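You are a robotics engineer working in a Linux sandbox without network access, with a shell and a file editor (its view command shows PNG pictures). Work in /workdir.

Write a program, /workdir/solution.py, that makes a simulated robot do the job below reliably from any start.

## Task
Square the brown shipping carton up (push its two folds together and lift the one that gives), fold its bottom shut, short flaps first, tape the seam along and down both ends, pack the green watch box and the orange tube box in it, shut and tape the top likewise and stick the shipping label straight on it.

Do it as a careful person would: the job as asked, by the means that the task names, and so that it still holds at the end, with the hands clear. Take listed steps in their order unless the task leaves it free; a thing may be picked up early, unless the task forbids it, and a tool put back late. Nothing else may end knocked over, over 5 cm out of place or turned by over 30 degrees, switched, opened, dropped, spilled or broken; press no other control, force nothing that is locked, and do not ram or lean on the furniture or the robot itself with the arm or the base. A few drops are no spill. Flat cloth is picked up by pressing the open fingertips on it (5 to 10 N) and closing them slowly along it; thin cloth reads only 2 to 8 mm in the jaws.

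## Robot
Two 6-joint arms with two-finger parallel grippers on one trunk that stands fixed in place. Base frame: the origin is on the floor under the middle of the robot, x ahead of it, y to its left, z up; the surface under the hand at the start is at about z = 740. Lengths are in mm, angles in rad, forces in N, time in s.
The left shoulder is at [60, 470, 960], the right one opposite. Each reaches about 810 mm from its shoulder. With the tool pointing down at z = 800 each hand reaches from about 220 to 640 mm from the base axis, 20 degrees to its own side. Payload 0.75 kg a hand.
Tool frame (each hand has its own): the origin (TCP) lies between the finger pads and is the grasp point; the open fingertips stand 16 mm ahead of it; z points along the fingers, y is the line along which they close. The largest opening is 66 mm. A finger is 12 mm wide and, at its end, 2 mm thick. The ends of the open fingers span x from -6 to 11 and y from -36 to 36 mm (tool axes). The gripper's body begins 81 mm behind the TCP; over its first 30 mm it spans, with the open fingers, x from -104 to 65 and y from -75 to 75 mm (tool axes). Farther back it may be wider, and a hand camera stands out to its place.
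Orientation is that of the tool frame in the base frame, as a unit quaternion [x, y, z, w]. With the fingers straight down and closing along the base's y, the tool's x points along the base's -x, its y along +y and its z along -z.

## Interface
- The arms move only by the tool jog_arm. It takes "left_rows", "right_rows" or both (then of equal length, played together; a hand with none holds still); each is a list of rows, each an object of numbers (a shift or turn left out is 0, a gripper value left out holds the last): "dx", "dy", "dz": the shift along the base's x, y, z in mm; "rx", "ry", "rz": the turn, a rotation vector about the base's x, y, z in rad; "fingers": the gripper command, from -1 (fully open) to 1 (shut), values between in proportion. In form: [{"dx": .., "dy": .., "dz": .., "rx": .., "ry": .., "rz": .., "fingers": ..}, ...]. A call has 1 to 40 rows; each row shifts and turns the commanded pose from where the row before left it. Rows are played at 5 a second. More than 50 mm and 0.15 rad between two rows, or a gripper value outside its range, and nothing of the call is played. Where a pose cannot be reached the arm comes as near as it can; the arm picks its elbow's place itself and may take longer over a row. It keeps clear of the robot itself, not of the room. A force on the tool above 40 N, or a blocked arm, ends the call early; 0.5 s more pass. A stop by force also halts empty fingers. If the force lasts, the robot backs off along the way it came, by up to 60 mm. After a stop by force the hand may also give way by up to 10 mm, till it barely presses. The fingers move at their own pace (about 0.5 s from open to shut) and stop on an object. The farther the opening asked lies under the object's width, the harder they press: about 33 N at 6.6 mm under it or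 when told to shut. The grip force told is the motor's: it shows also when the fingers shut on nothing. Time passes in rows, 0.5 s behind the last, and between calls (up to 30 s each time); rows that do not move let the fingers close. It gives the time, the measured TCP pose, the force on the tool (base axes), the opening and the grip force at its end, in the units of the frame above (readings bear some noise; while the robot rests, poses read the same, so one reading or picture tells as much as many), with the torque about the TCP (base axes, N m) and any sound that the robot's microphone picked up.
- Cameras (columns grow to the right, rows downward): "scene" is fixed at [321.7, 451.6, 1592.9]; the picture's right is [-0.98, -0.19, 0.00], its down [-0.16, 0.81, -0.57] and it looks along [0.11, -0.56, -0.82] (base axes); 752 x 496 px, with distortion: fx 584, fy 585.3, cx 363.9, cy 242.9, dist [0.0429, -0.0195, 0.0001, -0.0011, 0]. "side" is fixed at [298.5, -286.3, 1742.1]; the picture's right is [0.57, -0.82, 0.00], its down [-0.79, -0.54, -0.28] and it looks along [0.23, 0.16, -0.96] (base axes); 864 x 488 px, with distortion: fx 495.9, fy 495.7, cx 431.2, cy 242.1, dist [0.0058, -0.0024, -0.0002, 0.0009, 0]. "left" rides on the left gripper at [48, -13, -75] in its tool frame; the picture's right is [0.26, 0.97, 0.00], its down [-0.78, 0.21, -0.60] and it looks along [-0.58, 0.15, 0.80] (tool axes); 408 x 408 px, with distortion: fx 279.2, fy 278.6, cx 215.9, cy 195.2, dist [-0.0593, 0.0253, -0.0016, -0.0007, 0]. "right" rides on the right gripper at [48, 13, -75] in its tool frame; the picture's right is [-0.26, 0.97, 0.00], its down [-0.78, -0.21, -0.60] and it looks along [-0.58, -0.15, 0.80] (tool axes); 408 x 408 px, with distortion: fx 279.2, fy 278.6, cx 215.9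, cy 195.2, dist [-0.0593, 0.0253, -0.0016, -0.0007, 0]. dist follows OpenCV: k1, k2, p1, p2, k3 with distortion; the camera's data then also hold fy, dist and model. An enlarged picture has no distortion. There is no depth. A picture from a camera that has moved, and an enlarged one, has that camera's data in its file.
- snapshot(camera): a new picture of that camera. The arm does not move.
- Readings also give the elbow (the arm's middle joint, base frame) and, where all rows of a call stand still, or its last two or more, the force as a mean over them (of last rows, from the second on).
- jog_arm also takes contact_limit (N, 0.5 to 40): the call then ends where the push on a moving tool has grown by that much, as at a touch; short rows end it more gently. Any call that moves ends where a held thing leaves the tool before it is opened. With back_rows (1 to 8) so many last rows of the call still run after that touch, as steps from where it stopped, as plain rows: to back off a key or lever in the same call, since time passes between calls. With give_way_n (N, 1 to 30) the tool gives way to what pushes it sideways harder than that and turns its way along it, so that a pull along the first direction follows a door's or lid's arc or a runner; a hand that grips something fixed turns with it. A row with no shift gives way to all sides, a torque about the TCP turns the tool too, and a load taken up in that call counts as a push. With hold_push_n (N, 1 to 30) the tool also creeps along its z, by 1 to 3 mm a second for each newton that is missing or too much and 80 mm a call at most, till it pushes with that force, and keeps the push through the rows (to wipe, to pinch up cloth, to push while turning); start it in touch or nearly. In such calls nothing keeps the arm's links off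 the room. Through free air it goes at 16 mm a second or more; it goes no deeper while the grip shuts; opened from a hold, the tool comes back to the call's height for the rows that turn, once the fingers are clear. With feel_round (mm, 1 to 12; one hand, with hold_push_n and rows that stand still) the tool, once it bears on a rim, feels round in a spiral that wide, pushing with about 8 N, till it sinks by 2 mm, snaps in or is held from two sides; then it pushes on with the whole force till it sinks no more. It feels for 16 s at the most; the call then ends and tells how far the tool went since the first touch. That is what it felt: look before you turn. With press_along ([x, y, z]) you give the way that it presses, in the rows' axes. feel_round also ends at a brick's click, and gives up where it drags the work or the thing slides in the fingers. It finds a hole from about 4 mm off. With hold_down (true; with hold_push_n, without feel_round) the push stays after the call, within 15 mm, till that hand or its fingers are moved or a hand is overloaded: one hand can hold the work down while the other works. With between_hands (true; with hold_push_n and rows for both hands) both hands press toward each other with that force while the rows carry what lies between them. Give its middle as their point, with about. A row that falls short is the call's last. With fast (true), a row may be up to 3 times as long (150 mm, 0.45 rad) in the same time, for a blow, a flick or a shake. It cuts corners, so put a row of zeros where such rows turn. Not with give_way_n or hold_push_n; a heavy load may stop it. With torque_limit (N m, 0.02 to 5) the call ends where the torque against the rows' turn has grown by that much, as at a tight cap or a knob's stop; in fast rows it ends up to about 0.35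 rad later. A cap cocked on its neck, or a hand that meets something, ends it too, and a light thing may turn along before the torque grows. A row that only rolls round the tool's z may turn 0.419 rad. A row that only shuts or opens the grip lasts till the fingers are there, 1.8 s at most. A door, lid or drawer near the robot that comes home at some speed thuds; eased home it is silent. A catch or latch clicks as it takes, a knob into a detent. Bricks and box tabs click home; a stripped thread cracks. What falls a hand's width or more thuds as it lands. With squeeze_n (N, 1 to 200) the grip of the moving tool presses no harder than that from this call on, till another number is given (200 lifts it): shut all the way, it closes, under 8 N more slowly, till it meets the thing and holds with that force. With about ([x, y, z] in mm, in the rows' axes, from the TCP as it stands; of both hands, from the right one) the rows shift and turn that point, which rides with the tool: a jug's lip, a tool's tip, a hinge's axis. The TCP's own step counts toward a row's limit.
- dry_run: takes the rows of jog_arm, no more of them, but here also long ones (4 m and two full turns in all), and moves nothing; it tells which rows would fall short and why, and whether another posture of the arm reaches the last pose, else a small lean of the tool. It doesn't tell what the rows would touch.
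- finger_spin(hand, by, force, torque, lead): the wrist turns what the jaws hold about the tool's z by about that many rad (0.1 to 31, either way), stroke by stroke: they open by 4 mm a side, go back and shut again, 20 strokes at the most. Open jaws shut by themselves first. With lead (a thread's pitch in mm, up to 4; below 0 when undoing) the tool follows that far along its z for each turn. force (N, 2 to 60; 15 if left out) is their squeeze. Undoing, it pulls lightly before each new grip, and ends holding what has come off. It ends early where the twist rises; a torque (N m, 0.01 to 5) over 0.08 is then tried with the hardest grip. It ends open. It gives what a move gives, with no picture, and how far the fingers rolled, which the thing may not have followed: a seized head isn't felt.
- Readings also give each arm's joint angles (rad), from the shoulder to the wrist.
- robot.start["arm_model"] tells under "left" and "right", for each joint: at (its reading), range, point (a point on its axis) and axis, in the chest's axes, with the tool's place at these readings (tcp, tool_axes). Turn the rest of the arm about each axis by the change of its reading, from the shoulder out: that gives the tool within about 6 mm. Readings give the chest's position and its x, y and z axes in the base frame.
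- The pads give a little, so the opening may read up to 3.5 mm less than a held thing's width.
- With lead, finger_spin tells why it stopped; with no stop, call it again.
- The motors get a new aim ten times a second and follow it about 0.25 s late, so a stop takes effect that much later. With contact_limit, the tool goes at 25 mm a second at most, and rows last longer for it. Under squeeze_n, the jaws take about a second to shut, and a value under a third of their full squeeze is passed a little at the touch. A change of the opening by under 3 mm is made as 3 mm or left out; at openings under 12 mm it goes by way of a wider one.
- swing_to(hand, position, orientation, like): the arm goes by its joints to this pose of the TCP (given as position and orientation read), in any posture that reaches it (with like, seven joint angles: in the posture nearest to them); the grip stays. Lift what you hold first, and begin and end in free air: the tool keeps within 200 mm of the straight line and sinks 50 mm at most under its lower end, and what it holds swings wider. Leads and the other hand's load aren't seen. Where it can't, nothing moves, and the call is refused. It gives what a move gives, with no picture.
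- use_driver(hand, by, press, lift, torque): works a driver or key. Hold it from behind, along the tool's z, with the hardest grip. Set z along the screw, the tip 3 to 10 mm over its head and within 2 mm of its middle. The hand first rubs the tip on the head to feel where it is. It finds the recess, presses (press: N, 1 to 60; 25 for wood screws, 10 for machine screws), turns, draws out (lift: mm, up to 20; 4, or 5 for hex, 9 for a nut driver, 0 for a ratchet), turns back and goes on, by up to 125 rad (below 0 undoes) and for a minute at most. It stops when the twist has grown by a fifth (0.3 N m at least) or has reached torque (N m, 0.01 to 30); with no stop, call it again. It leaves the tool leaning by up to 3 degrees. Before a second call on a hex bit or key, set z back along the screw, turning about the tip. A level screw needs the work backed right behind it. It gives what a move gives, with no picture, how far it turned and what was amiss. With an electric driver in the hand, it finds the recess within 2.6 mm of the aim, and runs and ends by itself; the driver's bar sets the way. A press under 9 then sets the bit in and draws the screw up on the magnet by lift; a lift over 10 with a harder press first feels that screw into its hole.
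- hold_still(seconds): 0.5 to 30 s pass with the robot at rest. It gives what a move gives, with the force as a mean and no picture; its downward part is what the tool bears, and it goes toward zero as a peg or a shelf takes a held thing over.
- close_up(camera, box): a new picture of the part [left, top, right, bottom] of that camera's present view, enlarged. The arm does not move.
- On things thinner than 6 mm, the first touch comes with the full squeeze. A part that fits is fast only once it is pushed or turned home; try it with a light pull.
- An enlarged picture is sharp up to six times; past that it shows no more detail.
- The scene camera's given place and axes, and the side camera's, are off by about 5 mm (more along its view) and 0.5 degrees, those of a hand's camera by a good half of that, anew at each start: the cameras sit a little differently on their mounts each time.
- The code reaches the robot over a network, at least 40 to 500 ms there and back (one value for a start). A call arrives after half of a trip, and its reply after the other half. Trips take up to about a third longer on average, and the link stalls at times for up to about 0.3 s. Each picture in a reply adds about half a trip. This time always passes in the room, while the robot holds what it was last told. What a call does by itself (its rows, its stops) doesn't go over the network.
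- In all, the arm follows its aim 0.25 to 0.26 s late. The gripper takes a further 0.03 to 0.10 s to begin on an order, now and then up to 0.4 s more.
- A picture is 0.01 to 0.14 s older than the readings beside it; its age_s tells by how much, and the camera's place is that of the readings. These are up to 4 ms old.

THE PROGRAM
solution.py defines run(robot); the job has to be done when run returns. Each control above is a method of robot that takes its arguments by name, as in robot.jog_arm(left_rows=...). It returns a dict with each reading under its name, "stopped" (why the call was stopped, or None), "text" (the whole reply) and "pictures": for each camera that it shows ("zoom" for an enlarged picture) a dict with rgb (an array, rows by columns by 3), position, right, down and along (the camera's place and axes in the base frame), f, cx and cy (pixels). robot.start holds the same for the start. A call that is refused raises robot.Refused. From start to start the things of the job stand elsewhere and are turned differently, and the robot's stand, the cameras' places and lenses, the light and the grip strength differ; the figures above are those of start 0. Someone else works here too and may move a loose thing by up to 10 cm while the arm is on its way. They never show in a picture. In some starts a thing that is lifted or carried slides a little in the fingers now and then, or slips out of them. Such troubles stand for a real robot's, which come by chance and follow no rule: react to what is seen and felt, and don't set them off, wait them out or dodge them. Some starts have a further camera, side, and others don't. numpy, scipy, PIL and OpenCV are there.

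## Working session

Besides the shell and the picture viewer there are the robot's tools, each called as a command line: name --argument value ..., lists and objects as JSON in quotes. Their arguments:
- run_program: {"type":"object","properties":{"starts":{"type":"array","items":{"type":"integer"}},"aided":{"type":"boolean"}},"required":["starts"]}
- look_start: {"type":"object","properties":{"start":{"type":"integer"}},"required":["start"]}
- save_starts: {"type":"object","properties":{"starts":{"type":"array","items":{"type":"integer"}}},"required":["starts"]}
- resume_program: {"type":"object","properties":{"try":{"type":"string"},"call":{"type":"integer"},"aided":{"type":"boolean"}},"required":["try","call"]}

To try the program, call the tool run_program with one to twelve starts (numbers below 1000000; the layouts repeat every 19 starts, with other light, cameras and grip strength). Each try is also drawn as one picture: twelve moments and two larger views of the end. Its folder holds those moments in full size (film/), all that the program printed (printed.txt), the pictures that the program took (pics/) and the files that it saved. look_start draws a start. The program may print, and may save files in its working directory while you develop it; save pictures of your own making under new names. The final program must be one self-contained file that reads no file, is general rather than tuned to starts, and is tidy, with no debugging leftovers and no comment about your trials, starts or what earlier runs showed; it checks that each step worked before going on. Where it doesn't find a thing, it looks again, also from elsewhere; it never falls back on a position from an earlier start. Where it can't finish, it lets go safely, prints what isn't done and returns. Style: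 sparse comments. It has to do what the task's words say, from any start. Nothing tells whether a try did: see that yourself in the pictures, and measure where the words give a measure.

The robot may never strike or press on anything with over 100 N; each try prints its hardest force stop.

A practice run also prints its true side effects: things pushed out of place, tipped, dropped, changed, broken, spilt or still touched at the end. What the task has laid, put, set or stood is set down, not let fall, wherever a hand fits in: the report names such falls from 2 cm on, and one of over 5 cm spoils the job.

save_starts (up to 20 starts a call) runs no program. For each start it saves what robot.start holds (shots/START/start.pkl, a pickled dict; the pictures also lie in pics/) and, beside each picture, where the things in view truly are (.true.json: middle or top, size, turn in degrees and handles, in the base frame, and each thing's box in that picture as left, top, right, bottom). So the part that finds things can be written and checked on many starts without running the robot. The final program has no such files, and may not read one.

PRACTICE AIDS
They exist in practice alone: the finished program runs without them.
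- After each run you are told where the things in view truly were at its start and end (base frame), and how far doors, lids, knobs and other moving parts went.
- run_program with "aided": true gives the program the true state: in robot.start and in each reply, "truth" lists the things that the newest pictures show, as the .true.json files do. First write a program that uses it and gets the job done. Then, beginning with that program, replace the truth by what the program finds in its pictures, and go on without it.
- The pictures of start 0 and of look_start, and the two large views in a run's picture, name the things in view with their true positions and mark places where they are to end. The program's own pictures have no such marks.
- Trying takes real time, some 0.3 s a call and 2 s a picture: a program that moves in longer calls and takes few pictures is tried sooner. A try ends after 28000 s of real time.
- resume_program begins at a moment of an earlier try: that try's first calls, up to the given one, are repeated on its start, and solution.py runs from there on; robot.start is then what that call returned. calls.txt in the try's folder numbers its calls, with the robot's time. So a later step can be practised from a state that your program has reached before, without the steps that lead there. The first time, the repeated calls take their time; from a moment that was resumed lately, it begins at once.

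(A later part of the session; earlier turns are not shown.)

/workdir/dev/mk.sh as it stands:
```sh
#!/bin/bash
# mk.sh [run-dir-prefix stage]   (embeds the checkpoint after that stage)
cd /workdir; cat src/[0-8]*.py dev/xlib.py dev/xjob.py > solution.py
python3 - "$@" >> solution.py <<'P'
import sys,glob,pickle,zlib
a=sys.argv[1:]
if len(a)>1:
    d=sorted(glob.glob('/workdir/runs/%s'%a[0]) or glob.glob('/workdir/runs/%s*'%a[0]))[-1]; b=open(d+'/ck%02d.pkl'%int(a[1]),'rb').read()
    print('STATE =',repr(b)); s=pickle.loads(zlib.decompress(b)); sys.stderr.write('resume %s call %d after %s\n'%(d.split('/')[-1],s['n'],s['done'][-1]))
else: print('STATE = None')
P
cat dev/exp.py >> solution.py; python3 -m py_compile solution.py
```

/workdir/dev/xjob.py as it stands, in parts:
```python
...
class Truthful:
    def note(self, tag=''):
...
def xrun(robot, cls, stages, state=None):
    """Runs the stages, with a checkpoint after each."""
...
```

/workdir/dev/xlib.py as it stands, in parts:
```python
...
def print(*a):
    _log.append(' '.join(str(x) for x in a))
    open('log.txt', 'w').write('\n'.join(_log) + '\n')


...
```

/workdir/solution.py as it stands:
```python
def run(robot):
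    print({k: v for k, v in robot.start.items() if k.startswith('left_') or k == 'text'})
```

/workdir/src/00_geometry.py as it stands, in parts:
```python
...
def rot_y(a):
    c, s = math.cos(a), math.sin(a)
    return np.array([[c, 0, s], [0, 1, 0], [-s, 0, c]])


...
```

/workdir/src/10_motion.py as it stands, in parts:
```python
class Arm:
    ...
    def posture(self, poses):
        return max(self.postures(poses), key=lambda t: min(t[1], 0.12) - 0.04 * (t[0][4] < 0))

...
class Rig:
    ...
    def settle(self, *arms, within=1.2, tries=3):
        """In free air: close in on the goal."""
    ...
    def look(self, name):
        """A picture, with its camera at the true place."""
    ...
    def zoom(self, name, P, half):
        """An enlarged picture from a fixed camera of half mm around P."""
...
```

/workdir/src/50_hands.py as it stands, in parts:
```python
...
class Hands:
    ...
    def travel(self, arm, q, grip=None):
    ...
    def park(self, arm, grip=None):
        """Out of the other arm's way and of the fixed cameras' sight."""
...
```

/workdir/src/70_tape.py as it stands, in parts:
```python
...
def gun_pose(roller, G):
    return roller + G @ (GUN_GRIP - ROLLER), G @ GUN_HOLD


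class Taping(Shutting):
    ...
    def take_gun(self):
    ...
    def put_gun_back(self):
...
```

```bash
cd /workdir; for f in runs/05[6-9]*/log.txt runs/061*/log.txt; do grep -B3 "held thing left" $f | grep -E "^[a-z0-9-]|held" | cut -c1-110 | tr '\n' ' ' | sed "s|^|$(echo $f | cut -d/ -f2) |"; grep -q "held thing left" $f && echo; done; tail -12 runs/061_start44/printed.txt | cut -c1-300; ls runs/061_start44/ | grep -v "^d[0-9]"; grep -n "swing\|" runs/061_start44/calls.txt | tail -42 | cut -c1-150
```

```text
056_start0 astride    t=253 R [ 85  13 -33] [0 1 3] op 59.9 [394 -91 922] yaw 7 tilt 0 skew 3 [125  -1   0 -39] [0 1 0 0] nip 0.3    t=254 R [ 87  13 -38] [-6 -4  1] op 44.0 [394 -91 922] yaw 8 tilt 0 skew 3 [134  -1   0 -39] [0 1 0   NOTE stopped in row 4 (right hand): the held thing left the tool; the commanded pose is now the measured one nip 0.7    t=256 R [ 95  13 -38] [-3 -2 -1] op 28.1 [394 -94 922] yaw 9 tilt 0 skew 4 [147  -1   0 -39] [0 1 0   NOTE stopped in row 5 (right hand): the held thing left the tool; the commanded pose is now the measured one -- astride    t=314 R [-81  12 -34] [1 1 4] op 59.9 [396 -93 922] yaw 9 tilt 0 skew 3 [ 90  -1 123 -39] [0 1 0 1] nip 0.3    t=315 R [-86  13 -36] [3 3 0] op 43.7 [394 -95 922] yaw 8 tilt 0 skew 3 [ 90  -1 133 -39] [0 1 0 1]   NOTE stopped in row 4 (right hand): the held thing left the tool; the commanded pose is now the measured one -- astride    t=938 R [ 80  -3 -35] [2 1 4] op 59.9 [ 401 -100  848] yaw 1 tilt 0 skew 0 [122 -31   0 -34] [90 90 nip 0.3    t=940 R [ 87  -3 -39] [-4 -2  0] op 44.0 [400 -99 848] yaw 1 tilt 0 skew 0 [133 -31   0 -34] [90 90   NOTE stopped in row 4 (right hand): the held thing left the tool; the commanded pose is now the measured one nip 0.7    t=942 R [ 94  -3 -39] [2 2 3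] op 28.1 [398 -99 848] yaw 1 tilt 0 skew 0 [147 -31   0 -34] [90 90 90   NOTE stopped in row 5 (right hand): the held thing left the tool; the commanded pose is now the measured one -- astride    t=995 R [-82  -1 -35] [0 1 6] op 59.9 [398 -98 848] yaw 2 tilt 0 skew 0 [ 91 -31 124 -34] [90 90 90 nip 0.3    t=996 R [-87  -1 -37] [4 4 0] op 43.7 [397 -99 848] yaw 1 tilt 0 skew 0 [ 91 -31 132 -34] [90 90 90   NOTE stopped in row 4 (right hand): the held thing left the tool; the commanded pose is now the measured one nip 0.7    t=998 R [-94  -1 -36] [0 1 2] op 28.1 [ 398 -100  848] yaw 1 tilt 0 skew 0 [ 91 -31 145 -34] [90 90   NOTE stopped in row 5 (right hand): the held thing left the tool; the commanded pose is now the measured one 
056_start2 astride    t=236 R [ 81  15 -36] [1 0 4] op 60.0 [397 -86 922] yaw 3 tilt 0 skew 3 [122  -1   0 -43] [0 1 0 1] nip 0.3    t=237 R [ 88  15 -39] [-6 -4  2] op 42.9 [394 -88 922] yaw 4 tilt 0 skew 3 [134  -1   0 -43] [0 1 0   NOTE stopped in row 4 (right hand): the held thing left the tool; the commanded pose is now the measured one -- astride    t=296 R [-81  10 -35] [0 0 5] op 60.0 [399 -93 922] yaw 4 tilt 0 skew 2 [ 89  -1 123 -43] [0 1 0 1] nip 0.3    t=297 R [-86  10 -38] [3 4 0] op 44.5 [396 -94 922] yaw 4 tilt 0 skew 3 [ 89  -1 132 -43] [0 1 0 1] nip 0.7    t=298 R [-94  11 -37] [3 4 1] op 27.7 [398 -95 922] yaw 4 tilt 0 skew 3 [ 88  -1 146 -43] [0 1 0 1]   NOTE stopped in row 4 (right hand): the held thing left the tool; the commanded pose is now the measured one 
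057_start1 astride    t=245 R [ 81  13 -35] [1 0 4] op 59.8 [383 -93 922] yaw -2 tilt 0 skew 3 [124  -1   0 -40] [0 1 0 0 nip 0.3    t=246 R [ 87  13 -37] [-3 -3  1] op 43.2 [381 -93 922] yaw -1 tilt 0 skew 3 [133  -1   0 -40] [0 1    NOTE stopped in row 4 (right hand): the held thing left the tool; the commanded pose is now the measured one nip 0.7    t=248 R [ 95  13 -37] [3 2 2] op 28.2 [380 -95 922] yaw -0 tilt 0 skew 4 [146  -1   0 -40] [0 1 0 0   NOTE stopped in row 5 (right hand): the held thing left the tool; the commanded pose is now the measured one -- astride    t=303 R [-79  10 -36] [0 0 4] op 59.8 [383 -95 922] yaw -0 tilt 0 skew 3 [ 91  -1 124 -40] [0 1 0 1 nip 0.3    t=305 R [-87  10 -39] [ 3  4 -1] op 43.2 [383 -97 922] yaw -1 tilt 0 skew 3 [ 91  -1 135 -40] [0 1    NOTE stopped in row 4 (right hand): the held thing left the tool; the commanded pose is now the measured one 
057_start10 astride    t=379 R [ 82   3 -36] [1 0 4] op 59.8 [385 -87 922] yaw -1 tilt 0 skew 3 [128  -1   0 -42] [0 1 0 0 nip 0.3    t=380 R [ 85   4 -40] [-5 -4  1] op 43.5 [385 -87 922] yaw -1 tilt 0 skew 4 [137  -1   0 -42] [0 1    NOTE stopped in row 4 (right hand): the held thing left the tool; the commanded pose is now the measured one nip 0.7    t=382 R [ 93   3 -40] [3 2 1] op 27.9 [384 -89 922] yaw 1 tilt 0 skew 4 [150  -1   0 -42] [0 1 0 0]   NOTE stopped in row 5 (right hand): the held thing left the tool; the commanded pose is now the measured one -- astride    t=470 R [-80  11 -35] [-1  1  4] op 59.8 [375 -86 922] yaw 2 tilt 0 skew 3 [ 92  -1 123 -42] [0 5 0 nip 0.3    t=471 R [-89  11 -36] [3 2 2] op 43.2 [376 -87 922] yaw 1 tilt 0 skew 3 [ 92  -1 134 -42] [0 5 0 0]   NOTE stopped in row 4 (right hand): the held thing left the tool; the commanded pose is now the measured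 one nip 0.7    t=474 R [-96  11 -37] [ 0 -1 -1] op 28.2 [376 -88 922] yaw 1 tilt 0 skew 3 [ 92  -1 146 -42] [0 4 0   NOTE stopped in row 4 (right hand): the held thing left the tool; the commanded pose is now the measured one -- astride    t=974 R [ 83   0 -34] [1 0 4] op 59.8 [ 374 -100  848] yaw -1 tilt 0 skew -2 [125 -33   0 -36] [90  nip 0.3    t=975 R [ 85   1 -39] [-4 -2  1] op 43.9 [ 374 -100  848] yaw -1 tilt 0 skew -2 [134 -33   0 -36] [   NOTE stopped in row 4 (right hand): the held thing left the tool; the commanded pose is now the measured one nip 0.7    t=978 R [ 94   1 -39] [0 0 0] op 28.2 [ 372 -100  848] yaw -1 tilt 0 skew -2 [148 -33   0 -36] [90    NOTE stopped in row 5 (right hand): the held thing left the tool; the commanded pose is now the measured one 
057_start11 astride    t=378 R [-81   9 -36] [0 1 4] op 59.9 [376 -97 922] yaw 2 tilt 0 skew 3 [ 89  -1 124 -42] [0 1 0 1] nip 0.3    t=379 R [-86   9 -38] [2 4 1] op 44.3 [375 -97 922] yaw 2 tilt 0 skew 3 [ 89  -1 133 -42] [0 1 0 1] nip 0.7    t=381 R [-94  10 -38] [2 3 0] op 28.5 [377 -97 922] yaw 2 tilt 0 skew 3 [ 89  -1 147 -42] [0 1 0 1]   NOTE stopped in row 4 (right hand): the held thing left the tool; the commanded pose is now the measured one -- astride    t=975 R [ 82   0 -36] [1 0 4] op 59.9 [373 -97 848] yaw -1 tilt 0 skew -1 [124 -34   0 -36] [90 90  nip 0.3    t=977 R [ 86   0 -40] [-5 -3  1] op 44.5 [371 -97 848] yaw -1 tilt 0 skew -1 [133 -34   0 -36] [90    NOTE stopped in row 4 (right hand): the held thing left the tool; the commanded pose is now the measured one nip 0.7    t=980 R [ 94   0 -41] [2 1 1] op 28.3 [369 -97 848] yaw -1 tilt 0 skew -1 [147 -34   0 -36] [90 90    NOTE stopped in row 5 (right hand): the held thing left the tool; the commanded pose is now the measured one 
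057_start15 astride    t=376 R [ 81   0 -38] [ 0 -1  4] op 60.0 [408 -89 922] yaw -1 tilt 0 skew 3 [126  -1   0 -42] [0 1  nip 0.3    t=377 R [ 86   0 -40] [-5 -3  0] op 43.6 [407 -89 922] yaw -1 tilt 0 skew 3 [135  -1   0 -42] [0 1    NOTE stopped in row 4 (right hand): the held thing left the tool; the commanded pose is now the measured one -- astride    t=436 R [-81  11 -35] [0 1 4] op 59.8 [412 -92 922] yaw 0 tilt 0 skew 3 [ 90  -1 124 -42] [0 1 0 1] nip 0.3    t=438 R [-86  10 -37] [1 1 0] op 43.8 [411 -92 922] yaw 0 tilt 0 skew 3 [ 90  -1 133 -42] [0 1 0 1]   NOTE stopped in row 4 (right hand): the held thing left the tool; the commanded pose is now the measured one nip 0.7    t=440 R [-94  11 -37] [ 0 -1 -1] op 28.0 [412 -92 922] yaw 1 tilt 0 skew 3 [ 90  -1 146 -42] [0 1 0   NOTE stopped in row 4 (right hand): the held thing left the tool; the commanded pose is now the measured one -- astride    t=969 R [ 81  -1 -35] [0 0 5] op 59.8 [393 -99 848] yaw 0 tilt 0 skew -1 [122 -32  -1 -35] [90 90 9 nip 0.3    t=971 R [ 87  -1 -39] [-5 -3  1] op 43.2 [391 -99 848] yaw 0 tilt 0 skew -1 [133 -32  -1 -35] [90 9   NOTE stopped in row 4 (right hand): the held thing left the tool; the commanded pose is now the measured one nip 0.7    t=973 R [ 95  -1 -39] [0 0 2] op 27.2 [389 -99 848] yaw 0 tilt 0 skew -1 [147 -32  -1 -35] [90 90 9   NOTE stopped in row 5 (right hand): the held thing left the tool; the commanded pose is now the measured one -- astride    t=1029 R [-81   1 -37] [0 0 5] op 60.0 [394 -97 848] yaw 0 tilt 0 skew -1 [ 92 -32 124 -35] [90 90  nip 0.3    t=1030 R [-87   2 -40] [ 2  2 -2] op 43.4 [394 -98 848] yaw 0 tilt 0 skew -1 [ 92 -32 134 -35] [90    NOTE stopped in row 4 (right hand): the held thing left the tool; the commanded pose is now the measured one 
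057_start16 astride    t=331 R [ 80 -11 -37] [1 2 5] op 59.5 [371 -89 922] yaw 4 tilt 0 skew 3 [123  -1   0 -50] [0 1 0 0] nip 0.3    t=332 R [ 85 -11 -40] [-2 -2  2] op 45.0 [371 -90 922] yaw 5 tilt 0 skew 3 [132  -1   0 -50] [0 1 0 nip 0.7    t=334 R [ 93 -12 -40] [ 0 -1  0] op 29.1 [371 -92 922] yaw 7 tilt 0 skew 4 [145  -1   0 -50] [0 1 0   NOTE stopped in row 4 (right hand): the held thing left the tool; the commanded pose is now the measured one 
057_start2 astride    t=232 R [ 81   3 -34] [2 0 4] op 59.9 [401 -90 922] yaw 1 tilt 0 skew 3 [122  -1   0 -44] [0 1 0 0]   NOTE stopped in row 4 (right hand): the held thing left the tool; the commanded pose is now the measured one nip 0.3    t=234 R [ 87   3 -39] [0 0 1] op 43.7 [400 -92 922] yaw 2 tilt 0 skew 3 [133  -1   0 -44] [0 1 0 1]   NOTE stopped in row 5 (right hand): the held thing left the tool; the commanded pose is now the measured one -- astride    t=291 R [-81  10 -35] [0 1 4] op 60.0 [404 -94 922] yaw 3 tilt 0 skew 3 [ 89  -1 123 -44] [0 0 0 1]   NOTE stopped in row 4 (right hand): the held thing left the tool; the commanded pose is now the measured one nip 0.3    t=293 R [-86  10 -37] [-1 -1  0] op 43.7 [402 -95 922] yaw 3 tilt 0 skew 3 [ 89  -1 131 -44] [0 0 0   NOTE stopped in row 4 (right hand): the held thing left the tool; the commanded pose is now the measured one nip 0.7    t=295 R [-94  10 -39] [ 1 -1  0] op 27.4 [406 -94 922] yaw 3 tilt 0 skew 3 [ 89  -1 147 -44] [0 1 0   NOTE stopped in row 5 (right hand): the held thing left the tool; the commanded pose is now the measured one -- astride    t=939 R [ 83   1 -35] [2 1 5] op 60.0 [396 -97 848] yaw -1 tilt 0 skew -0 [122 -32   0 -34] [90 90    NOTE stopped in row 4 (right hand): the held thing left the tool; the commanded pose is now the measured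 one -- astride    t=994 R [-79  -2 -36] [1 1 4] op 60.0 [390 -97 848] yaw -0 tilt 0 skew -1 [ 87 -32 121 -34] [90 90  nip 0.3    t=995 R [-86  -2 -38] [4 4 0] op 44.3 [391 -98 848] yaw -1 tilt 0 skew -1 [ 87 -32 131 -34] [90 90    NOTE stopped in row 4 (right hand): the held thing left the tool; the commanded pose is now the measured one nip 0.7    t=997 R [-94  -1 -38] [ 0 -1  0] op 27.4 [391 -98 848] yaw -0 tilt 0 skew -1 [ 87 -32 145 -34] [90    NOTE stopped in row 5 (right hand): the held thing left the tool; the commanded pose is now the measured one 
057_start3 astride    t=574 R [ 82  14 -36] [1 0 4] op 59.8 [397 -78 922] yaw 0 tilt 0 skew 3 [124  -1   0 -29] [0 1 0 0] nip 0.3    t=576 R [ 88  14 -39] [-5 -4  2] op 43.5 [396 -79 922] yaw 1 tilt 0 skew 4 [134  -1   0 -29] [0 1 0   NOTE stopped in row 4 (right hand): the held thing left the tool; the commanded pose is now the measured one -- astride    t=644 R [-80  10 -36] [1 0 4] op 59.8 [401 -83 922] yaw 2 tilt 0 skew 3 [ 90  -1 122 -29] [0 1 0 1] nip 0.3    t=645 R [-86  10 -37] [4 4 0] op 43.5 [401 -83 922] yaw 2 tilt 0 skew 3 [ 90  -1 132 -29] [0 1 0 1]   NOTE stopped in row 4 (right hand): the held thing left the tool; the commanded pose is now the measured one nip 0.7    t=648 R [-93  11 -37] [0 0 2] op 28.2 [402 -84 922] yaw 2 tilt 0 skew 3 [ 90  -1 145 -29] [0 1 0 1]   NOTE stopped in row 5 (right hand): the held thing left the tool; the commanded pose is now the measured one 
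057_start5 astride    t=406 R [ 83 -11 -36] [0 1 4] op 59.8 [377 -94 922] yaw -0 tilt 0 skew 3 [124  -1   0 -44] [0 1 0 1 nip 0.3    t=408 R [ 87 -12 -41] [-3 -2  1] op 43.5 [377 -95 922] yaw 1 tilt 0 skew 3 [134  -1   0 -44] [0 1 0   NOTE stopped in row 4 (right hand): the held thing left the tool; the commanded pose is now the measured one -- astride    t=472 R [-82  10 -36] [1 1 4] op 59.8 [377 -95 922] yaw 1 tilt 0 skew 3 [ 91  -1 125 -44] [0 1 0 1] nip 0.3    t=474 R [-86  11 -37] [3 1 0] op 43.5 [377 -97 922] yaw 0 tilt 0 skew 3 [ 91  -1 133 -44] [0 1 0 1]   NOTE stopped in row 4 (right hand): the held thing left the tool; the commanded pose is now the measured one nip 0.7    t=476 R [-94  11 -37] [1 1 0] op 27.9 [377 -98 922] yaw 0 tilt 0 skew 3 [ 91  -1 147 -44] [0 1 0 1]   NOTE stopped in row 4 (right hand): the held thing left the tool; the commanded pose is now the measured one 
057_start6 astride    t=224 R [ 83  11 -35] [ 1 -1  4] op 59.8 [417 -96 922] yaw 0 tilt 0 skew 3 [126  -1   0 -40] [0 1 0 nip 0.3    t=225 R [ 87  12 -37] [-3 -1  1] op 43.8 [415 -97 922] yaw 1 tilt 0 skew 3 [134  -1   0 -40] [0 1 0   NOTE stopped in row 4 (right hand): the held thing left the tool; the commanded pose is now the measured one nip 0.7    t=227 R [ 96  11 -38] [2 1 1] op 27.8 [414 -98 922] yaw 2 tilt 0 skew 4 [148  -1   0 -40] [0 1 0 0]   NOTE stopped in row 5 (right hand): the held thing left the tool; the commanded pose is now the measured one -- astride    t=281 R [-80  10 -35] [0 1 4] op 60.0 [415 -99 922] yaw 1 tilt 0 skew 3 [ 89  -1 124 -40] [0 1 0 1] nip 0.3    t=282 R [-86  10 -37] [ 3  2 -1] op 43.6 [416 -99 922] yaw 1 tilt 0 skew 3 [ 89  -1 134 -40] [0 1 0   NOTE stopped in row 4 (right hand): the held thing left the tool; the commanded pose is now the measured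 one nip 0.7    t=284 R [-94  11 -37] [0 0 1] op 28.0 [419 -99 922] yaw 1 tilt 0 skew 3 [ 89  -1 147 -40] [0 1 0 1]   NOTE stopped in row 5 (right hand): the held thing left the tool; the commanded pose is now the measured one -- astride    t=867 R [ 83   1 -35] [1 1 5] op 60.0 [404 -95 848] yaw -0 tilt 0 skew -0 [124 -32   0 -34] [90 90  nip 0.3    t=868 R [ 86   1 -38] [-6 -3  2] op 44.0 [403 -95 848] yaw -0 tilt 0 skew -0 [133 -32   0 -34] [90  nip 0.7    t=870 R [ 94   1 -39] [-4 -3  1] op 28.8 [402 -95 848] yaw 0 tilt 0 skew -0 [147 -32   0 -34] [90 9   NOTE stopped in row 4 (right hand): the held thing left the tool; the commanded pose is now the measured one 
057_start7 astride    t=303 R [ 80 -12 -38] [ 0 -1  4] op 60.1 [374 -89 922] yaw 0 tilt 0 skew 3 [122  -1   0 -43] [0 1 0 nip 0.3    t=305 R [ 87 -12 -40] [-1 -1  2] op 44.2 [371 -90 922] yaw 1 tilt 0 skew 3 [132  -1   0 -43] [0 1 0   NOTE stopped in row 4 (right hand): the held thing left the tool; the commanded pose is now the measured one nip 0.7    t=307 R [ 94 -13 -40] [2 2 2] op 28.1 [370 -90 922] yaw 2 tilt 0 skew 4 [146  -1   0 -43] [0 1 0 0]   NOTE stopped in row 5 (right hand): the held thing left the tool; the commanded pose is now the measured one -- astride    t=370 R [-80  10 -36] [1 0 5] op 60.1 [372 -90 922] yaw 2 tilt 0 skew 3 [ 93  -1 124 -43] [0 1 0 1] nip 0.3    t=372 R [-85  10 -38] [3 4 0] op 43.7 [371 -91 922] yaw 2 tilt 0 skew 3 [ 93  -1 133 -43] [0 1 0 1]   NOTE stopped in row 4 (right hand): the held thing left the tool; the commanded pose is now the measured one nip 0.7    t=374 R [-94  10 -38] [0 0 0] op 27.3 [372 -91 922] yaw 2 tilt 0 skew 3 [ 93  -1 148 -43] [0 1 0 1]   NOTE stopped in row 4 (right hand): the held thing left the tool; the commanded pose is now the measured one 
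< truncated lines 13-22 >
...e is now the measured one 
058_start51 astride    t=408 R [ 82 -10 -35] [0 0 4] op 66.0 [377 -90 922] yaw -2 tilt 0 skew 3 [121  -1   0 -47] [0 1 0 0 nip 0.3    t=409 R [ 84  -9 -38] [-1  0  2] op 46.4 [380 -91 922] yaw -1 tilt 0 skew 3 [129  -1   0 -47] [0 1    NOTE stopped in row 4 (right hand): the held thing left the tool; the commanded pose is now the measured one -- astride    t=461 R [-86 -13 -34] [0 1 5] op 66.0 [380 -93 922] yaw 0 tilt 0 skew 3 [ 86  -1 120 -47] [0 1 0 1] nip 0.3    t=462 R [-84 -13 -35] [2 2 0] op 49.7 [375 -92 922] yaw -1 tilt 0 skew 3 [ 86  -1 124 -47] [0 1 0 1   NOTE stopped in row 4 (right hand): the held thing left the tool; the commanded pose is now the measured one -- gun        t=704 L [ -7 -20   2] [-1  1 10] op 21.6 [ 389 -111  922] yaw 9 tilt 0 skew 1 [90 87 90 90] [0 0 0    NOTE heard: thud / stopped in row 4 (right hand): the held thing left the tool; the commanded pose is now th -- astride    t=1229 R [ 83  -1 -35] [1 1 4] op 65.6 [366 -97 848] yaw -0 tilt 0 skew -1 [121 -31   0 -34] [90 90 nip 0.3    t=1231 R [ 85  -1 -38] [-4 -3  1] op 48.0 [367 -97 848] yaw -0 tilt 0 skew -1 [129 -31   0 -34] [90   NOTE stopped in row 4 (right hand): the held thing left the tool; the commanded pose is now the measured one 
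058_start52 astride    t=318 R [ 83  12 -38] [1 0 4] op 65.9 [404 -88 922] yaw -0 tilt 0 skew 3 [124  -1   0 -37] [0 1 0 0 nip 0.3    t=320 R [ 86  12 -41] [-3 -1  1] op 48.0 [404 -89 922] yaw 1 tilt 0 skew 3 [133  -1   0 -37] [0 1 0   NOTE stopped in row 4 (right hand): the held thing left the tool; the commanded pose is now the measured one nip 0.7    t=321 R [ 94  12 -42] [2 2 2] op 29.8 [401 -90 922] yaw 2 tilt 0 skew 4 [147  -1   0 -37] [0 1 0 0]   NOTE stopped in row 5 (right hand): the held thing left the tool; the commanded pose is now the measured one -- astride    t=993 R [ 85  -1 -33] [ 2 -1  4] op 65.6 [394 -99 848] yaw 1 tilt 0 skew -0 [122 -32   0 -35] [90 9 nip 0.3    t=994 R [ 84  -1 -37] [-6 -4  1] op 48.0 [397 -98 848] yaw 1 tilt 0 skew -0 [129 -32   0 -35] [90 9 nip 0.7    t=996 R [ 94   0 -38] [1 1 5] op 29.1 [394 -98 848] yaw 1 tilt 0 skew -0 [145 -32   0 -35] [90 90 9   NOTE stopped in row 4 (right hand): the held thing left the tool; the commanded pose is now the measured one 
058_start55 astride    t=334 R [ 84  -2 -36] [1 0 3] op 66.0 [417 -91 922] yaw 2 tilt 0 skew 3 [126  -1   0 -44] [0 1 0 0] nip 0.3    t=335 R [ 84   0 -39] [-6 -4  1] op 46.2 [419 -92 922] yaw 2 tilt 0 skew 3 [133  -1   0 -44] [0 1 0   NOTE stopped in row 4 (right hand): the held thing left the tool; the commanded pose is now the measured one -- astride    t=389 R [-84  14 -34] [0 0 4] op 65.7 [421 -95 922] yaw 4 tilt 0 skew 3 [ 90  -1 122 -44] [0 1 0 1] nip 0.3    t=390 R [-87  14 -36] [3 4 1] op 45.5 [419 -95 922] yaw 4 tilt 0 skew 3 [ 90  -1 131 -44] [0 1 0 1] nip 0.7    t=392 R [-95  14 -36] [4 4 1] op 29.0 [422 -95 922] yaw 4 tilt 0 skew 3 [ 90  -1 145 -44] [0 1 0 1]   NOTE stopped in row 4 (right hand): the held thing left the tool; the commanded pose is now the measured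 one -- astride    t=1099 R [-85  -1 -38] [-1  0  4] op 66.0 [401 -96 848] yaw 2 tilt 0 skew 1 [ 87 -32 125 -36] [90 9 nip 0.3    t=1101 R [-87  -1 -40] [ 2  4 -1] op 45.5 [398 -97 848] yaw 2 tilt 0 skew 1 [ 87 -32 132 -36] [90 9 nip 0.7    t=1102 R [-95  -1 -38] [2 3 0] op 30.0 [400 -97 848] yaw 2 tilt 0 skew 1 [ 87 -32 144 -36] [90 90 9   NOTE stopped in row 4 (right hand): the held thing left the tool; the commanded pose is now the measured one 
058_start56 astride    t=305 R [ 83 -11 -34] [1 1 5] op 65.9 [382 -90 922] yaw -1 tilt 0 skew 3 [121  -1   0 -42] [0 1 0 0 nip 0.3    t=306 R [ 84 -11 -37] [-1  0  3] op 48.0 [385 -90 922] yaw -0 tilt 0 skew 3 [128  -1   0 -42] [0 1    NOTE stopped in row 4 (right hand): the held thing left the tool; the commanded pose is now the measured one nip 0.7    t=308 R [ 93 -11 -38] [-5 -4 -2] op 29.8 [381 -92 923] yaw 1 tilt 1 skew 4 [142  -1   0 -42] [0 1 0   NOTE stopped in row 5 (right hand): the held thing left the tool; the commanded pose is now the measured one 
061_start40 astride    t=315 R [ 85   0 -38] [1 1 4] op 0.0 65.9 [404 -92 922] yaw 2 tilt 0 skew 3 [126  -1   1 -45] [0 1  nip 0.3    t=316 R [ 85   0 -41] [-6 -3  1] op 0.0 47.5 [408 -92 922] yaw 3 tilt 0 skew 3 [133  -1   1 -45] [0   NOTE stopped in row 4 (right hand): the held thing left the tool; the commanded pose is now the measured one nip 0.7    t=318 R [ 94   0 -41] [2 2 2] op 0.0 29.5 [406 -93 922] yaw 4 tilt 0 skew 4 [147  -1   1 -45] [0 1    NOTE stopped in row 4 (right hand): the held thing left the tool; the commanded pose is now the measured one -- astride    t=372 R [-84   9 -35] [0 0 4] op 0.0 65.9 [408 -95 922] yaw 3 tilt 0 skew 3 [ 92  -1 123 -45] [0 1  nip 0.3    t=373 R [-85   9 -37] [3 2 0] op 0.0 46.4 [402 -97 922] yaw 3 tilt 0 skew 3 [ 92  -1 131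 -45] [0 1    NOTE stopped in row 4 (right hand): the held thing left the tool; the commanded pose is now the measured one -- astride    t=875 R [ 85  -2 -33] [1 0 4] op 45.7 65.9 [394 -97 848] yaw -1 tilt 0 skew -1 [121 -31   0 -35] [9 nip 0.3    t=877 R [ 84  -1 -38] [-4 -3  3] op 45.7 47.5 [397 -97 848] yaw -0 tilt 0 skew -1 [130 -31   0 -35]   NOTE stopped in row 4 (right hand): the held thing left the tool; the commanded pose is now the measured one 
061_start41 astride    t=730 R [-81  12 -39] [0 1 3] op 0.0 65.8 [ 395 -100  922] yaw -0 tilt 0 skew 3 [ 87  -1 123 -41] [ nip 0.3    t=732 R [-84  11 -41] [ 3  3 -1] op 0.0 46.2 [ 393 -101  922] yaw -1 tilt 0 skew 3 [ 87  -1 132 -41   NOTE stopped in row 4 (right hand): the held thing left the tool; the commanded pose is now the measured one -- astride    t=1236 R [ 86   1 -35] [1 1 4] op 46.2 66.0 [397 -77 848] yaw -1 tilt 0 skew -0 [122 -31   0 -35] [ nip 0.3    t=1238 R [ 85   1 -39] [-5 -4  1] op 46.2 47.6 [399 -77 848] yaw -0 tilt 0 skew -0 [129 -31   0 -35   NOTE stopped in row 4 (right hand): the held thing left the tool; the commanded pose is now the measured one -- astride    t=1286 R [-82  -2 -38] [0 1 4] op 46.2 65.8 [396 -77 848] yaw -1 tilt 0 skew -0 [ 86 -31 122 -35] [ nip 0.3    t=1288 R [-84  -2 -39] [4 4 0] op 46.2 48.1 [393 -78 848] yaw -1 tilt 0 skew -0 [ 86 -31 128 -35] [   NOTE stopped in row 4 (right hand): the held thing left the tool; the commanded pose is now the measured one 
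061_start43 astride    t=368 R [-81  11 -38] [1 1 4] op 0.0 65.9 [379 -98 922] yaw 3 tilt 0 skew 3 [ 89  -1 125 -44] [0 1  nip 0.3    t=370 R [-84  12 -39] [1 2 0] op 0.0 46.2 [ 377 -100  922] yaw 3 tilt 0 skew 3 [ 89  -1 133 -44] [0   NOTE stopped in row 4 (right hand): the held thing left the tool; the commanded pose is now the measured one -- astride    t=972 R [ 86   0 -35] [0 0 4] op 45.9 65.9 [367 -98 848] yaw -0 tilt 0 skew -0 [123 -33   0 -36] [9 nip 0.3    t=973 R [ 85   1 -38] [-6 -3  1] op 45.9 47.5 [369 -98 848] yaw -0 tilt 0 skew -0 [130 -33   0 -36]   NOTE stopped in row 4 (right hand): the held thing left the tool; the commanded pose is now the measured one -- astride    t=1036 R [-82   1 -36] [0 1 4] op 45.9 65.9 [363 -97 848] yaw 0 tilt 0 skew -0 [ 90 -33 122 -36] [9 nip 0.3    t=1038 R [-85   0 -38] [ 2  2 -1] op 45.9 46.7 [361 -97 848] yaw 0 tilt 0 skew -0 [ 90 -33 130 -36]   NOTE stopped in row 4 (right hand): the held thing left the tool; the commanded pose is now the measured one -- taped      t=1198 L [ 9 48  2] [ 2  2 16] R [-152   -1   45] [ 1  0 -6] op 0.0 21.9 [370 -98 848] yaw 2 tilt 0   NOTE heard: thud / stopped in row 25 (right hand): the held thing left the tool; the commanded pose is now t 
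061_start44 astride    t=249 R [ 85  -1 -35] [0 1 4] op 0.0 66.0 [408 -94 922] yaw -0 tilt 0 skew 3 [125  -1   0 -44] [0 1 nip 0.3    t=251 R [ 85   0 -40] [-6 -2  0] op 0.0 48.0 [410 -95 922] yaw -0 tilt 0 skew 3 [132  -1   0 -44] [   NOTE stopped in row 4 (right hand): the held thing left the tool; the commanded pose is now the measured one -- gun        t=428 L [ -4 -12   2] [ 0  2 12] op 0.0 21.8 [ 404 -117  922] yaw 6 tilt 0 skew 0 [92 88 92 90] [ 0   NOTE heard: thud / stopped in row 5 (right hand): the held thing left the tool; the commanded pose is now th -- gun        t=518 L [ -2 -17   2] [0 1 8] op 0.0 21.8 [ 398 -108  922] yaw 5 tilt 0 skew 2 [90 87 90 90] [0 1 0   NOTE heard: thud / stopped (right hand): the held thing left the tool; the commanded pose is now the measure 
061_start46 astride    t=442 R [-81  12 -39] [1 0 4] op 0.0 65.8 [ 377 -133  922] yaw 0 tilt 0 skew 3 [ 87  -1 126 -34] [0 nip 0.3    t=444 R [-85  12 -40] [ 2  3 -1] op 0.0 46.0 [ 374 -132  922] yaw 0 tilt 0 skew 3 [ 87  -1 135 -34]   NOTE stopped in row 4 (right hand): the held thing left the tool; the commanded pose is now the measured one nip 0.7    t=446 R [-92  12 -40] [ 1  1 -1] op 0.0 29.8 [ 376 -132  922] yaw 1 tilt 0 skew 3 [ 87  -1 148 -34]   NOTE stopped in row 4 (right hand): the held thing left the tool; the commanded pose is now the measured one -- astride    t=982 R [ 85  -1 -35] [0 0 4] op 46.2 66.0 [ 368 -136  848] yaw -1 tilt 0 skew -1 [124 -32   0 -35] nip 0.3    t=984 R [ 85   0 -38] [-2 -1  2] op 46.2 47.8 [ 371 -135  848] yaw -0 tilt 0 skew -1 [130 -32   0 -   NOTE stopped in row 4 (right hand): the held thing left the tool; the commanded pose is now the measured one 
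061_start49 astride    t=335 R [ 83 -11 -36] [-1  0  3] op 0.0 66.0 [378 -93 922] yaw 0 tilt 0 skew 3 [122  -1   0 -48] [0 nip 0.3    t=337 R [ 85 -10 -37] [-2 -1 -1] op 0.0 46.5 [381 -94 922] yaw 1 tilt 0 skew 3 [130  -1   0 -48] [0   NOTE stopped in row 4 (right hand): the held thing left the tool; the commanded pose is now the measured one -- astride    t=876 R [ 84   1 -38] [1 1 4] op 46.2 66.0 [368 -97 848] yaw 0 tilt 0 skew 0 [124 -33   0 -35] [90  nip 0.3    t=878 R [ 85   2 -40] [-4 -2  2] op 46.2 47.1 [368 -98 848] yaw 0 tilt 0 skew 0 [132 -33   0 -35] [   NOTE stopped in row 4 (right hand): the held thing left the tool; the commanded pose is now the measured one nip 0.7    t=880 R [ 94   2 -41] [-2 -1 -1] op 46.2 29.1 [365 -99 848] yaw 0 tilt 0 skew 0 [147 -33   0 -35] [   NOTE stopped in row 5 (right hand): the held thing left the tool; the commanded pose is now the measured one 
061_start50 astride    t=231 R [ 88  13 -37] [-1  0  4] op 0.0 66.0 [412 -92 922] yaw -0 tilt 0 skew 3 [126  -1   0 -40] [ nip 0.3    t=233 R [ 87  15 -40] [-1 -1  1] op 0.0 47.8 [416 -93 922] yaw -0 tilt 0 skew 3 [132  -1   0 -40] [   NOTE stopped in row 4 (right hand): the held thing left the tool; the commanded pose is now the measured one -- astride    t=286 R [-83  11 -34] [0 0 3] op 0.0 65.6 [418 -97 922] yaw 2 tilt 0 skew 3 [ 88  -1 123 -40] [0 1  nip 0.3    t=288 R [-83  11 -36] [2 2 1] op 0.0 47.8 [413 -98 922] yaw 2 tilt 0 skew 3 [ 88  -1 129 -40] [0 1    NOTE stopped in row 4 (right hand): the held thing left the tool; the commanded pose is now the measured one nip 0.7    t=290 R [-93  12 -37] [1 1 1] op 0.0 29.2 [416 -98 922] yaw 2 tilt 0 skew 3 [ 88  -1 145 -40] [0 1    NOTE stopped in row 4 (right hand): the held thing left the tool; the commanded pose is now the measured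 one -- astride    t=803 R [ 85   3 -33] [0 0 4] op 46.2 65.6 [398 -96 848] yaw 1 tilt 0 skew -1 [121 -32   0 -36] [90 nip 0.3    t=804 R [ 86   3 -36] [-7 -4  1] op 46.2 48.0 [400 -96 848] yaw 1 tilt 0 skew -1 [128 -32   0 -36]    NOTE stopped in row 4 (right hand): the held thing left the tool; the commanded pose is now the measured one nip 0.7    t=806 R [ 95   3 -37] [2 2 1] op 46.2 30.0 [398 -96 848] yaw 1 tilt 0 skew -1 [143 -32   0 -36] [90   NOTE stopped in row 5 (right hand): the held thing left the tool; the commanded pose is now the measured one -- astride    t=857 R [-79   2 -35] [0 0 4] op 46.2 65.6 [398 -96 848] yaw 0 tilt 0 skew -1 [ 90 -32 121 -36] [90 nip 0.3    t=858 R [-85   2 -37] [ 3  3 -2] op 46.2 46.0 [398 -96 848] yaw 1 tilt 0 skew -1 [ 90 -32 130 -36]    NOTE stopped in row 4 (right hand): the held thing left the tool; the commanded pose is now the measured one nip 0.7    t=860 R [-92   2 -37] [1 1 2] op 46.2 30.0 [400 -97 848] yaw 0 tilt 0 skew -1 [ 90 -32 144 -36] [90   NOTE stopped in row 5 (right hand): the held thing left the tool; the commanded pose is now the measured one 
061_start54 astride    t=840 R [ 84   0 -37] [0 1 4] op 46.2 65.8 [368 -99 848] yaw -0 tilt 0 skew -1 [123 -34   0 -35] [9 nip 0.3    t=841 R [ 85   0 -40] [-6 -4  3] op 46.2 47.8 [369 -99 848] yaw -0 tilt 0 skew -1 [131 -34   0 -35]   NOTE stopped in row 4 (right hand): the held thing left the tool; the commanded pose is now the measured one -- astride    t=900 R [-82   1 -35] [0 0 5] op 46.2 66.0 [ 365 -100  848] yaw -0 tilt 0 skew -1 [ 88 -34 121 -35] nip 0.3    t=902 R [-89   1 -37] [2 4 0] op 46.2 47.8 [ 365 -101  848] yaw -0 tilt 0 skew -1 [ 88 -34 132 -35]   NOTE stopped in row 4 (right hand): the held thing left the tool; the commanded pose is now the measured one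 
061_start55 astride    t=329 R [ 83  12 -36] [0 1 4] op 0.0 66.0 [429 -92 922] yaw -3 tilt 0 skew 3 [124  -1   0 -35] [0 1 nip 0.3    t=330 R [ 86  13 -39] [-5 -3  2] op 0.0 47.2 [430 -93 922] yaw -2 tilt 0 skew 3 [132  -1   0 -35] [   NOTE stopped in row 4 (right hand): the held thing left the tool; the commanded pose is now the measured one nip 0.7    t=332 R [ 95  13 -39] [0 0 1] op 0.0 29.7 [428 -96 922] yaw -1 tilt 0 skew 5 [146  -1   0 -35] [0 1   NOTE stopped in row 4 (right hand): the held thing left the tool; the commanded pose is now the measured one -- astride    t=396 R [-82  10 -36] [0 1 4] op 0.0 65.7 [407 -96 922] yaw -1 tilt 0 skew 3 [ 91  -1 123 -36] [0 1 nip 0.3    t=398 R [-84  11 -38] [3 3 1] op 0.0 46.9 [404 -97 922] yaw -1 tilt 0 skew 3 [ 91  -1 131 -36] [0 1   NOTE stopped in row 4 (right hand): the held thing left the tool; the commanded pose is now the measured one 
calls.txt
ck00.pkl
ck01.pkl
ck02.pkl
ck03.pkl
film
film.png
log.txt
pics
printed.txt
solution.py
266:266 462.1 s jog_arm
267:267 463.1 s jog_arm
268:268 464.1 s jog_arm
269:269 465.1 s jog_arm
270:270 466.1 s jog_arm
271:271 467.1 s jog_arm
272:272 468.1 s jog_arm
273:273 469.3 s jog_arm
274:274 470.5 s jog_arm
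275:275 471.8 s jog_arm
276:276 473.0 s jog_arm
277:277 474.4 s jog_arm
278:278 477.8 s jog_arm
279:279 480.0 s jog_arm
280:280 486.0 s jog_arm
281:281 486.3 s close_up
282:282 486.8 s close_up
283:283 487.3 s snapshot
284:284 491.8 s jog_arm
285:285 492.1 s close_up
286:286 492.5 s close_up
287:287 493.0 s snapshot
288:288 493.5 s snapshot
289:289 499.0 s jog_arm
290:290 500.6 s swing_to
291:291 502.0 s jog_arm
292:292 502.3 s close_up
293:293 502.8 s snapshot
294:294 503.2 s snapshot
295:295 505.1 s jog_arm
296:296 506.2 s jog_arm
297:297 507.2 s jog_arm
298:298 508.1 s jog_arm
299:299 509.5 s jog_arm
300:300 510.5 s jog_arm
301:301 511.5 s jog_arm
302:302 512.8 s jog_arm
303:303 515.0 s jog_arm
304:304 518.1 s jog_arm
305:305 519.6 s jog_arm
306:306 521.2 s swing_to
307:307 522.6 s jog_arm
```

```bash
cd /workdir; cp dev/exp.py dev/exp_normal.py; cat > dev/exp.py <<'E'
class Dev(Truthful, Job):
    def steps(self):
        s = super().steps()
        return s[:4] + [('probe', self.probe)]

    def probe(self):
        global GUN_GRIP
        rig, right = self.rig, self.right
        self.park(self.left)
        for gx in (-52, -44):
            GUN_GRIP = vec(gx, -18, -8)
            self.take_gun()
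            rig.look('scene'); self.note('flat')
            for tilt, P in ((8, vec(520, -260, 1080)), (85, vec(440, -270, 900))):
                pose = gun_pose(P, rot_y(rad(tilt)) @ rot(X * math.pi / 2))
                q, room = right.posture([pose]); print(q, room)
                self.travel(right, q); rig.settle(right)
                p, R = right.pose; G = R @ GUN_HOLD.T
                for n in rig.fixed:
                    cam = rig.zoom(n, p + G @ vec(-60, 0, 20), 105)
                    cv2.imwrite('g_%d_%d_%s.png' % (-gx, tilt, n), cam.rgb[..., ::-1])
                self.note('tilt %d' % tilt)
            self.put_gun_back()


def run(robot):
    xrun(robot, Dev, 99, STATE)
E
dev/mk.sh 061_start44 3
```

```text
resume 061_start44 call 180 after fold the near short flap of the bottom
```

resume_program --try "061_start44" --call 180 --aided true

```text
start 44: the program ran to its end; ended at 443 s after 77 calls; force stops 0; side effects: none; picture: runs/065_start44/film.png
truly, at the start (base frame, mm): brown shipping carton middle [486.0, -38.0, 742.0], turned -92.0 degrees; green watch box middle [337.0, 223.0, 770.0], turned -167.0 degrees; brown shipping carton inside top [439.0, -36.0, 818.0], turned -92.0 degrees; orange tube box middle [499.0, 169.0, 768.0], turned 73.0 degrees; shipping label middle [604.0, 190.0, 815.0], turned -90.0 degrees; order board middle [420.0, 220.0, 744.0], turned -90.0 degrees; brown shipping carton left bottom flap middle [399.0, -4.0, 748.0], turned to 0.0 degrees (shut 90.0, open 0.0); brown shipping carton back bottom flap middle [389.0, -184.0, 751.0], turned to 0.0 degrees (shut 90.0, open 0.0); brown shipping carton front bottom flap middle [394.0, -34.0, 742.0], turned to 0.0 degrees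 (shut 90.0, open 0.0); brown shipping carton right bottom flap middle [392.0, -214.0, 744.0], turned to -0.0 degrees (shut 90.0, open 0.0); brown shipping carton left wall middle [487.0, -8.0, 748.0], turned to 2.0 degrees (shut 90.0, open 0.0); brown shipping carton back wall middle [480.0, -187.0, 751.0], turned to 178.0 degrees (shut 90.0, open 0.0); brown shipping carton right wall middle [479.0, -218.0, 744.0], turned to 2.0 degrees (shut 90.0, open 0.0); label feeder middle [630.0, 190.0, 777.0], turned -90.0 degrees; brown shipping carton left top flap middle [574.0, -11.0, 748.0], turned to 0.0 degrees (shut 90.0, open 0.0); brown shipping carton front top flap middle [577.0, -41.0, 742.0], turned to 0.0 degrees (shut 90.0, open 0.0)
truly, at the end (base frame, mm): brown shipping carton middle [405.0, -25.0, 869.0], turned -178.0 degrees; green watch box middle [337.0, 223.0, 770.0], turned -167.0 degrees; brown shipping carton inside top [407.0, -101.0, 916.0], turned -178.0 degrees; orange tube box middle [499.0, 169.0, 768.0], turned 73.0 degrees; shipping label middle [604.0, 190.0, 815.0], turned -90.0 degrees; red tape gun middle [502.0, -462.0, 769.0], turned 10.0 degrees; brown shipping carton back bottom flap middle [404.0, -205.0, 950.0], turned to -43.8 degrees (shut 90.0, open 0.0); brown shipping carton back wall middle [403.0, -178.0, 869.0], turned to 92.6 degrees (shut 90.0, open 0.0); brown shipping carton back top flap middle [403.0, -178.0, 778.0], turned to 1.1 degrees (shut 90.0, open 0.0); yellow t-shirt middle [734.0, -650.0, 775.0], its own corners (two of the hem, then the upper outer ends) [[653.0, -645.0, 742.0], [729.0, -627.0, 741.0], [750.0, -748.0, 741.0], [673.0, -577.0, 743.0]], the middle of its top edge [826.0, -703.0, 742.0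], 17% lying open; order board middle [420.0, 220.0, 744.0], turned -90.0 degrees; brown shipping carton left bottom flap middle [473.0, -98.0, 918.0], turned to 90.4 degrees (shut 90.0, open 0.0); brown shipping carton left wall middle [511.0, -98.0, 869.0], turned to 87.4 degrees (shut 90.0, open 0.0); brown shipping carton right bottom flap middle [335.0, -105.0, 916.0], turned to 93.5 degrees (shut 90.0, open 0.0); brown shipping carton left top flap middle [511.0, -98.0, 782.0], turned to 0.0 degrees (shut 90.0, open 0.0); brown shipping carton right wall middle [297.0, -105.0, 869.0], turned to 87.4 degrees (shut 90.0, open 0.0)
truly, parts that move: brown shipping carton left bottom flap turns from 90 (shut) to 0 (open) degrees: 0 at the start, 0 to 167 on the way, 90.4 at the end; brown shipping carton back bottom flap turns from 90 (shut) to 0 (open) degrees: 0 at the start, -89 to 0.1 on the way, -43.8 at the end; brown shipping carton front bottom flap turns from 90 (shut) to 0 (open) degrees: 0 at the start, -5.5 to 0.2 on the way, -1.4 at the end; brown shipping carton right bottom flap turns from 90 (shut) to 0 (open) degrees: -0 at the start, -0.1 to 167.6 on the way, 93.5 at the end; brown shipping carton left wall turns from 90 (shut) to 0 (open) degrees: 2 at the start, 2 to 135 on the way, 87.4 at the end; brown shipping carton back wall turns from 90 (shut) to 0 (open) degrees: 178 at the start, 45 to 178 on the way, 92.6 at the end; brown shipping carton right wall turns from 90 (shut) to 0 (open) degrees: 2 at the start, 2 to 135 on the way, 87.4 at the end; brown shipping carton left top flap turns from 90 (shut) to 0 (open) degrees: 0 at the start, 0 to 0 on the way, 0 at the end
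```

```bash
cd /workdir; dev/lg | cut -c1-170; python3 - <<'E'
import glob,cv2,numpy as np
fs=sorted(glob.glob(sorted(glob.glob('/workdir/runs/*'))[-1]+'/g_*.png')); print(fs)
ims=[cv2.putText(cv2.resize(cv2.imread(f),(480,480)),f.split('/')[-1],(5,20),0,0.6,(0,255,255),2) for f in fs]
while len(ims)%4: ims.append(ims[0]*0)
cv2.imwrite('/workdir/v/a.png',np.vstack([np.hstack(ims[i:i+4]) for i in range(0,len(ims),4)]))
E
```

```text
#### 065_start44
== 4 probe t=325 calls 180 cpu 1
  match gun     [ 495 -458]   10 views 3 clear 0.64 shown 2.3 like 1.00 err [1 1] 0
  match gun     [ 495 -459]   10 views 2 clear 0.66 shown 1.3 like 1.00 err [2 0] -0
gun        t=349 op 0.0 21.8 [ 403 -100  922] yaw 2 tilt 0 skew 3 [ 90  -1  94 -44] [0 1 0 1]
      roller [ 217 -386   32] off in gun [0 3 5] turn [ 0.3 -1.5  1.1] T [-0.2  0.4  0. ]
flat       t=349 op 0.0 21.8 [ 403 -100  922] yaw 2 tilt 0 skew 3 [ 90  -1  94 -44] [0 1 0 1]
      roller [ 216 -386   32] off in gun [-1  4  5] turn [ 0.3 -1.7  1.4] T [-0.2  0.4  0. ]
[ 0.31 -0.6   2.47  1.87  0.65 -0.27] 0.4000597079779922
tilt 8     t=359 R [ 113 -166  161] [ 0  0 -7] op 0.0 21.8 [ 403 -100  922] yaw 2 tilt 0 skew 3 [ 90  -1  94 -44] [0 1 0 1]
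      roller [ 111 -162  161] off in gun [-2  0 -4] turn [-0.1  0.8  0.7] T [0.1 0.3 0.1]
[0.1  0.11 1.6  0.99 1.36 1.46] 0.833776375901963
tilt 85    t=364 R [  31 -172  -22] [-1 -1 -4] op 0.0 21.8 [ 403 -100  922] yaw 2 tilt 0 skew 3 [ 90  -1  94 -44] [0 1 0 1]
      roller [  30 -168  -22] off in gun [ 0 -1 -4] turn [-0.1  0.8  0.1] T [-0.1  0.1 -0.1]
gun down   t=378 op 0.0 22.0 [ 403 -100  922] yaw 2 tilt 0 skew 3 [ 90  -1  94 -44] [0 1 0 1]
  match gun     [ 496 -459]   10 views 3 clear 0.66 shown 2.2 like 1.00 err [3 1] -0
  match gun     [ 496 -460]   10 views 2 clear 0.66 shown 1.3 like 1.00 err [2 0] -0
gun        t=410 op 0.0 22.0 [ 403 -100  922] yaw 2 tilt 0 skew 3 [ 90  -1  94 -44] [0 1 0 1]
      roller [ 220 -391   26] off in gun [-2 -3 -1] turn [ 0.1 -0.5 -0.8] T [-0.1  0.2 -0. ]
flat       t=410 op 0.0 22.0 [ 403 -100  922] yaw 2 tilt 0 skew 3 [ 90  -1  94 -44] [0 1 0 1]
      roller [ 220 -391   26] off in gun [-2 -3 -1] turn [ 0.1 -0.5 -0.8] T [-0.1  0.2 -0. ]
[ 0.3  -0.57  2.45  1.88  0.67 -0.29] 0.417873273235841
tilt 8     t=418 R [ 113 -164  158] [ 1 -1 -6] op 0.0 22.0 [ 403 -100  922] yaw 2 tilt 0 skew 3 [ 90  -1  94 -44] [0 1 0 1]
      roller [ 110 -165  155] off in gun [-2 -3  1] turn [ 0.1 -0.4 -0.4] T [0.1 0.3 0.1]
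[0.1  0.12 1.61 1.   1.34 1.44] 0.8478761042092546
tilt 85    t=424 R [  33 -170  -22] [ 0  0 -3] op 0.0 22.0 [ 403 -100  922] yaw 2 tilt 0 skew 3 [ 90  -1  94 -44] [0 1 0 1]
      roller [  31 -171  -25] off in gun [ 3 -2  1] turn [ 0.  -0.3 -0.3] T [-0.   0.2  0.1]
gun down   t=438 op 0.0 21.8 [ 403 -100  922] yaw 2 tilt 0 skew 3 [ 90  -1  94 -44] [0 1 0 1]
== end t=443 calls 257 cpu 2
['/workdir/runs/065_start44/g_44_85_scene.png', '/workdir/runs/065_start44/g_44_85_side.png', '/workdir/runs/065_start44/g_44_8_scene.png', '/workdir/runs/065_start44/g_44_8_side.png', '/workdir/runs/065_start44/g_52_85_scene.png', '/workdir/runs/065_start44/g_52_85_side.png', '/workdir/runs/065_start44/g_52_8_scene.png', '/workdir/runs/065_start44/g_52_8_side.png']
```

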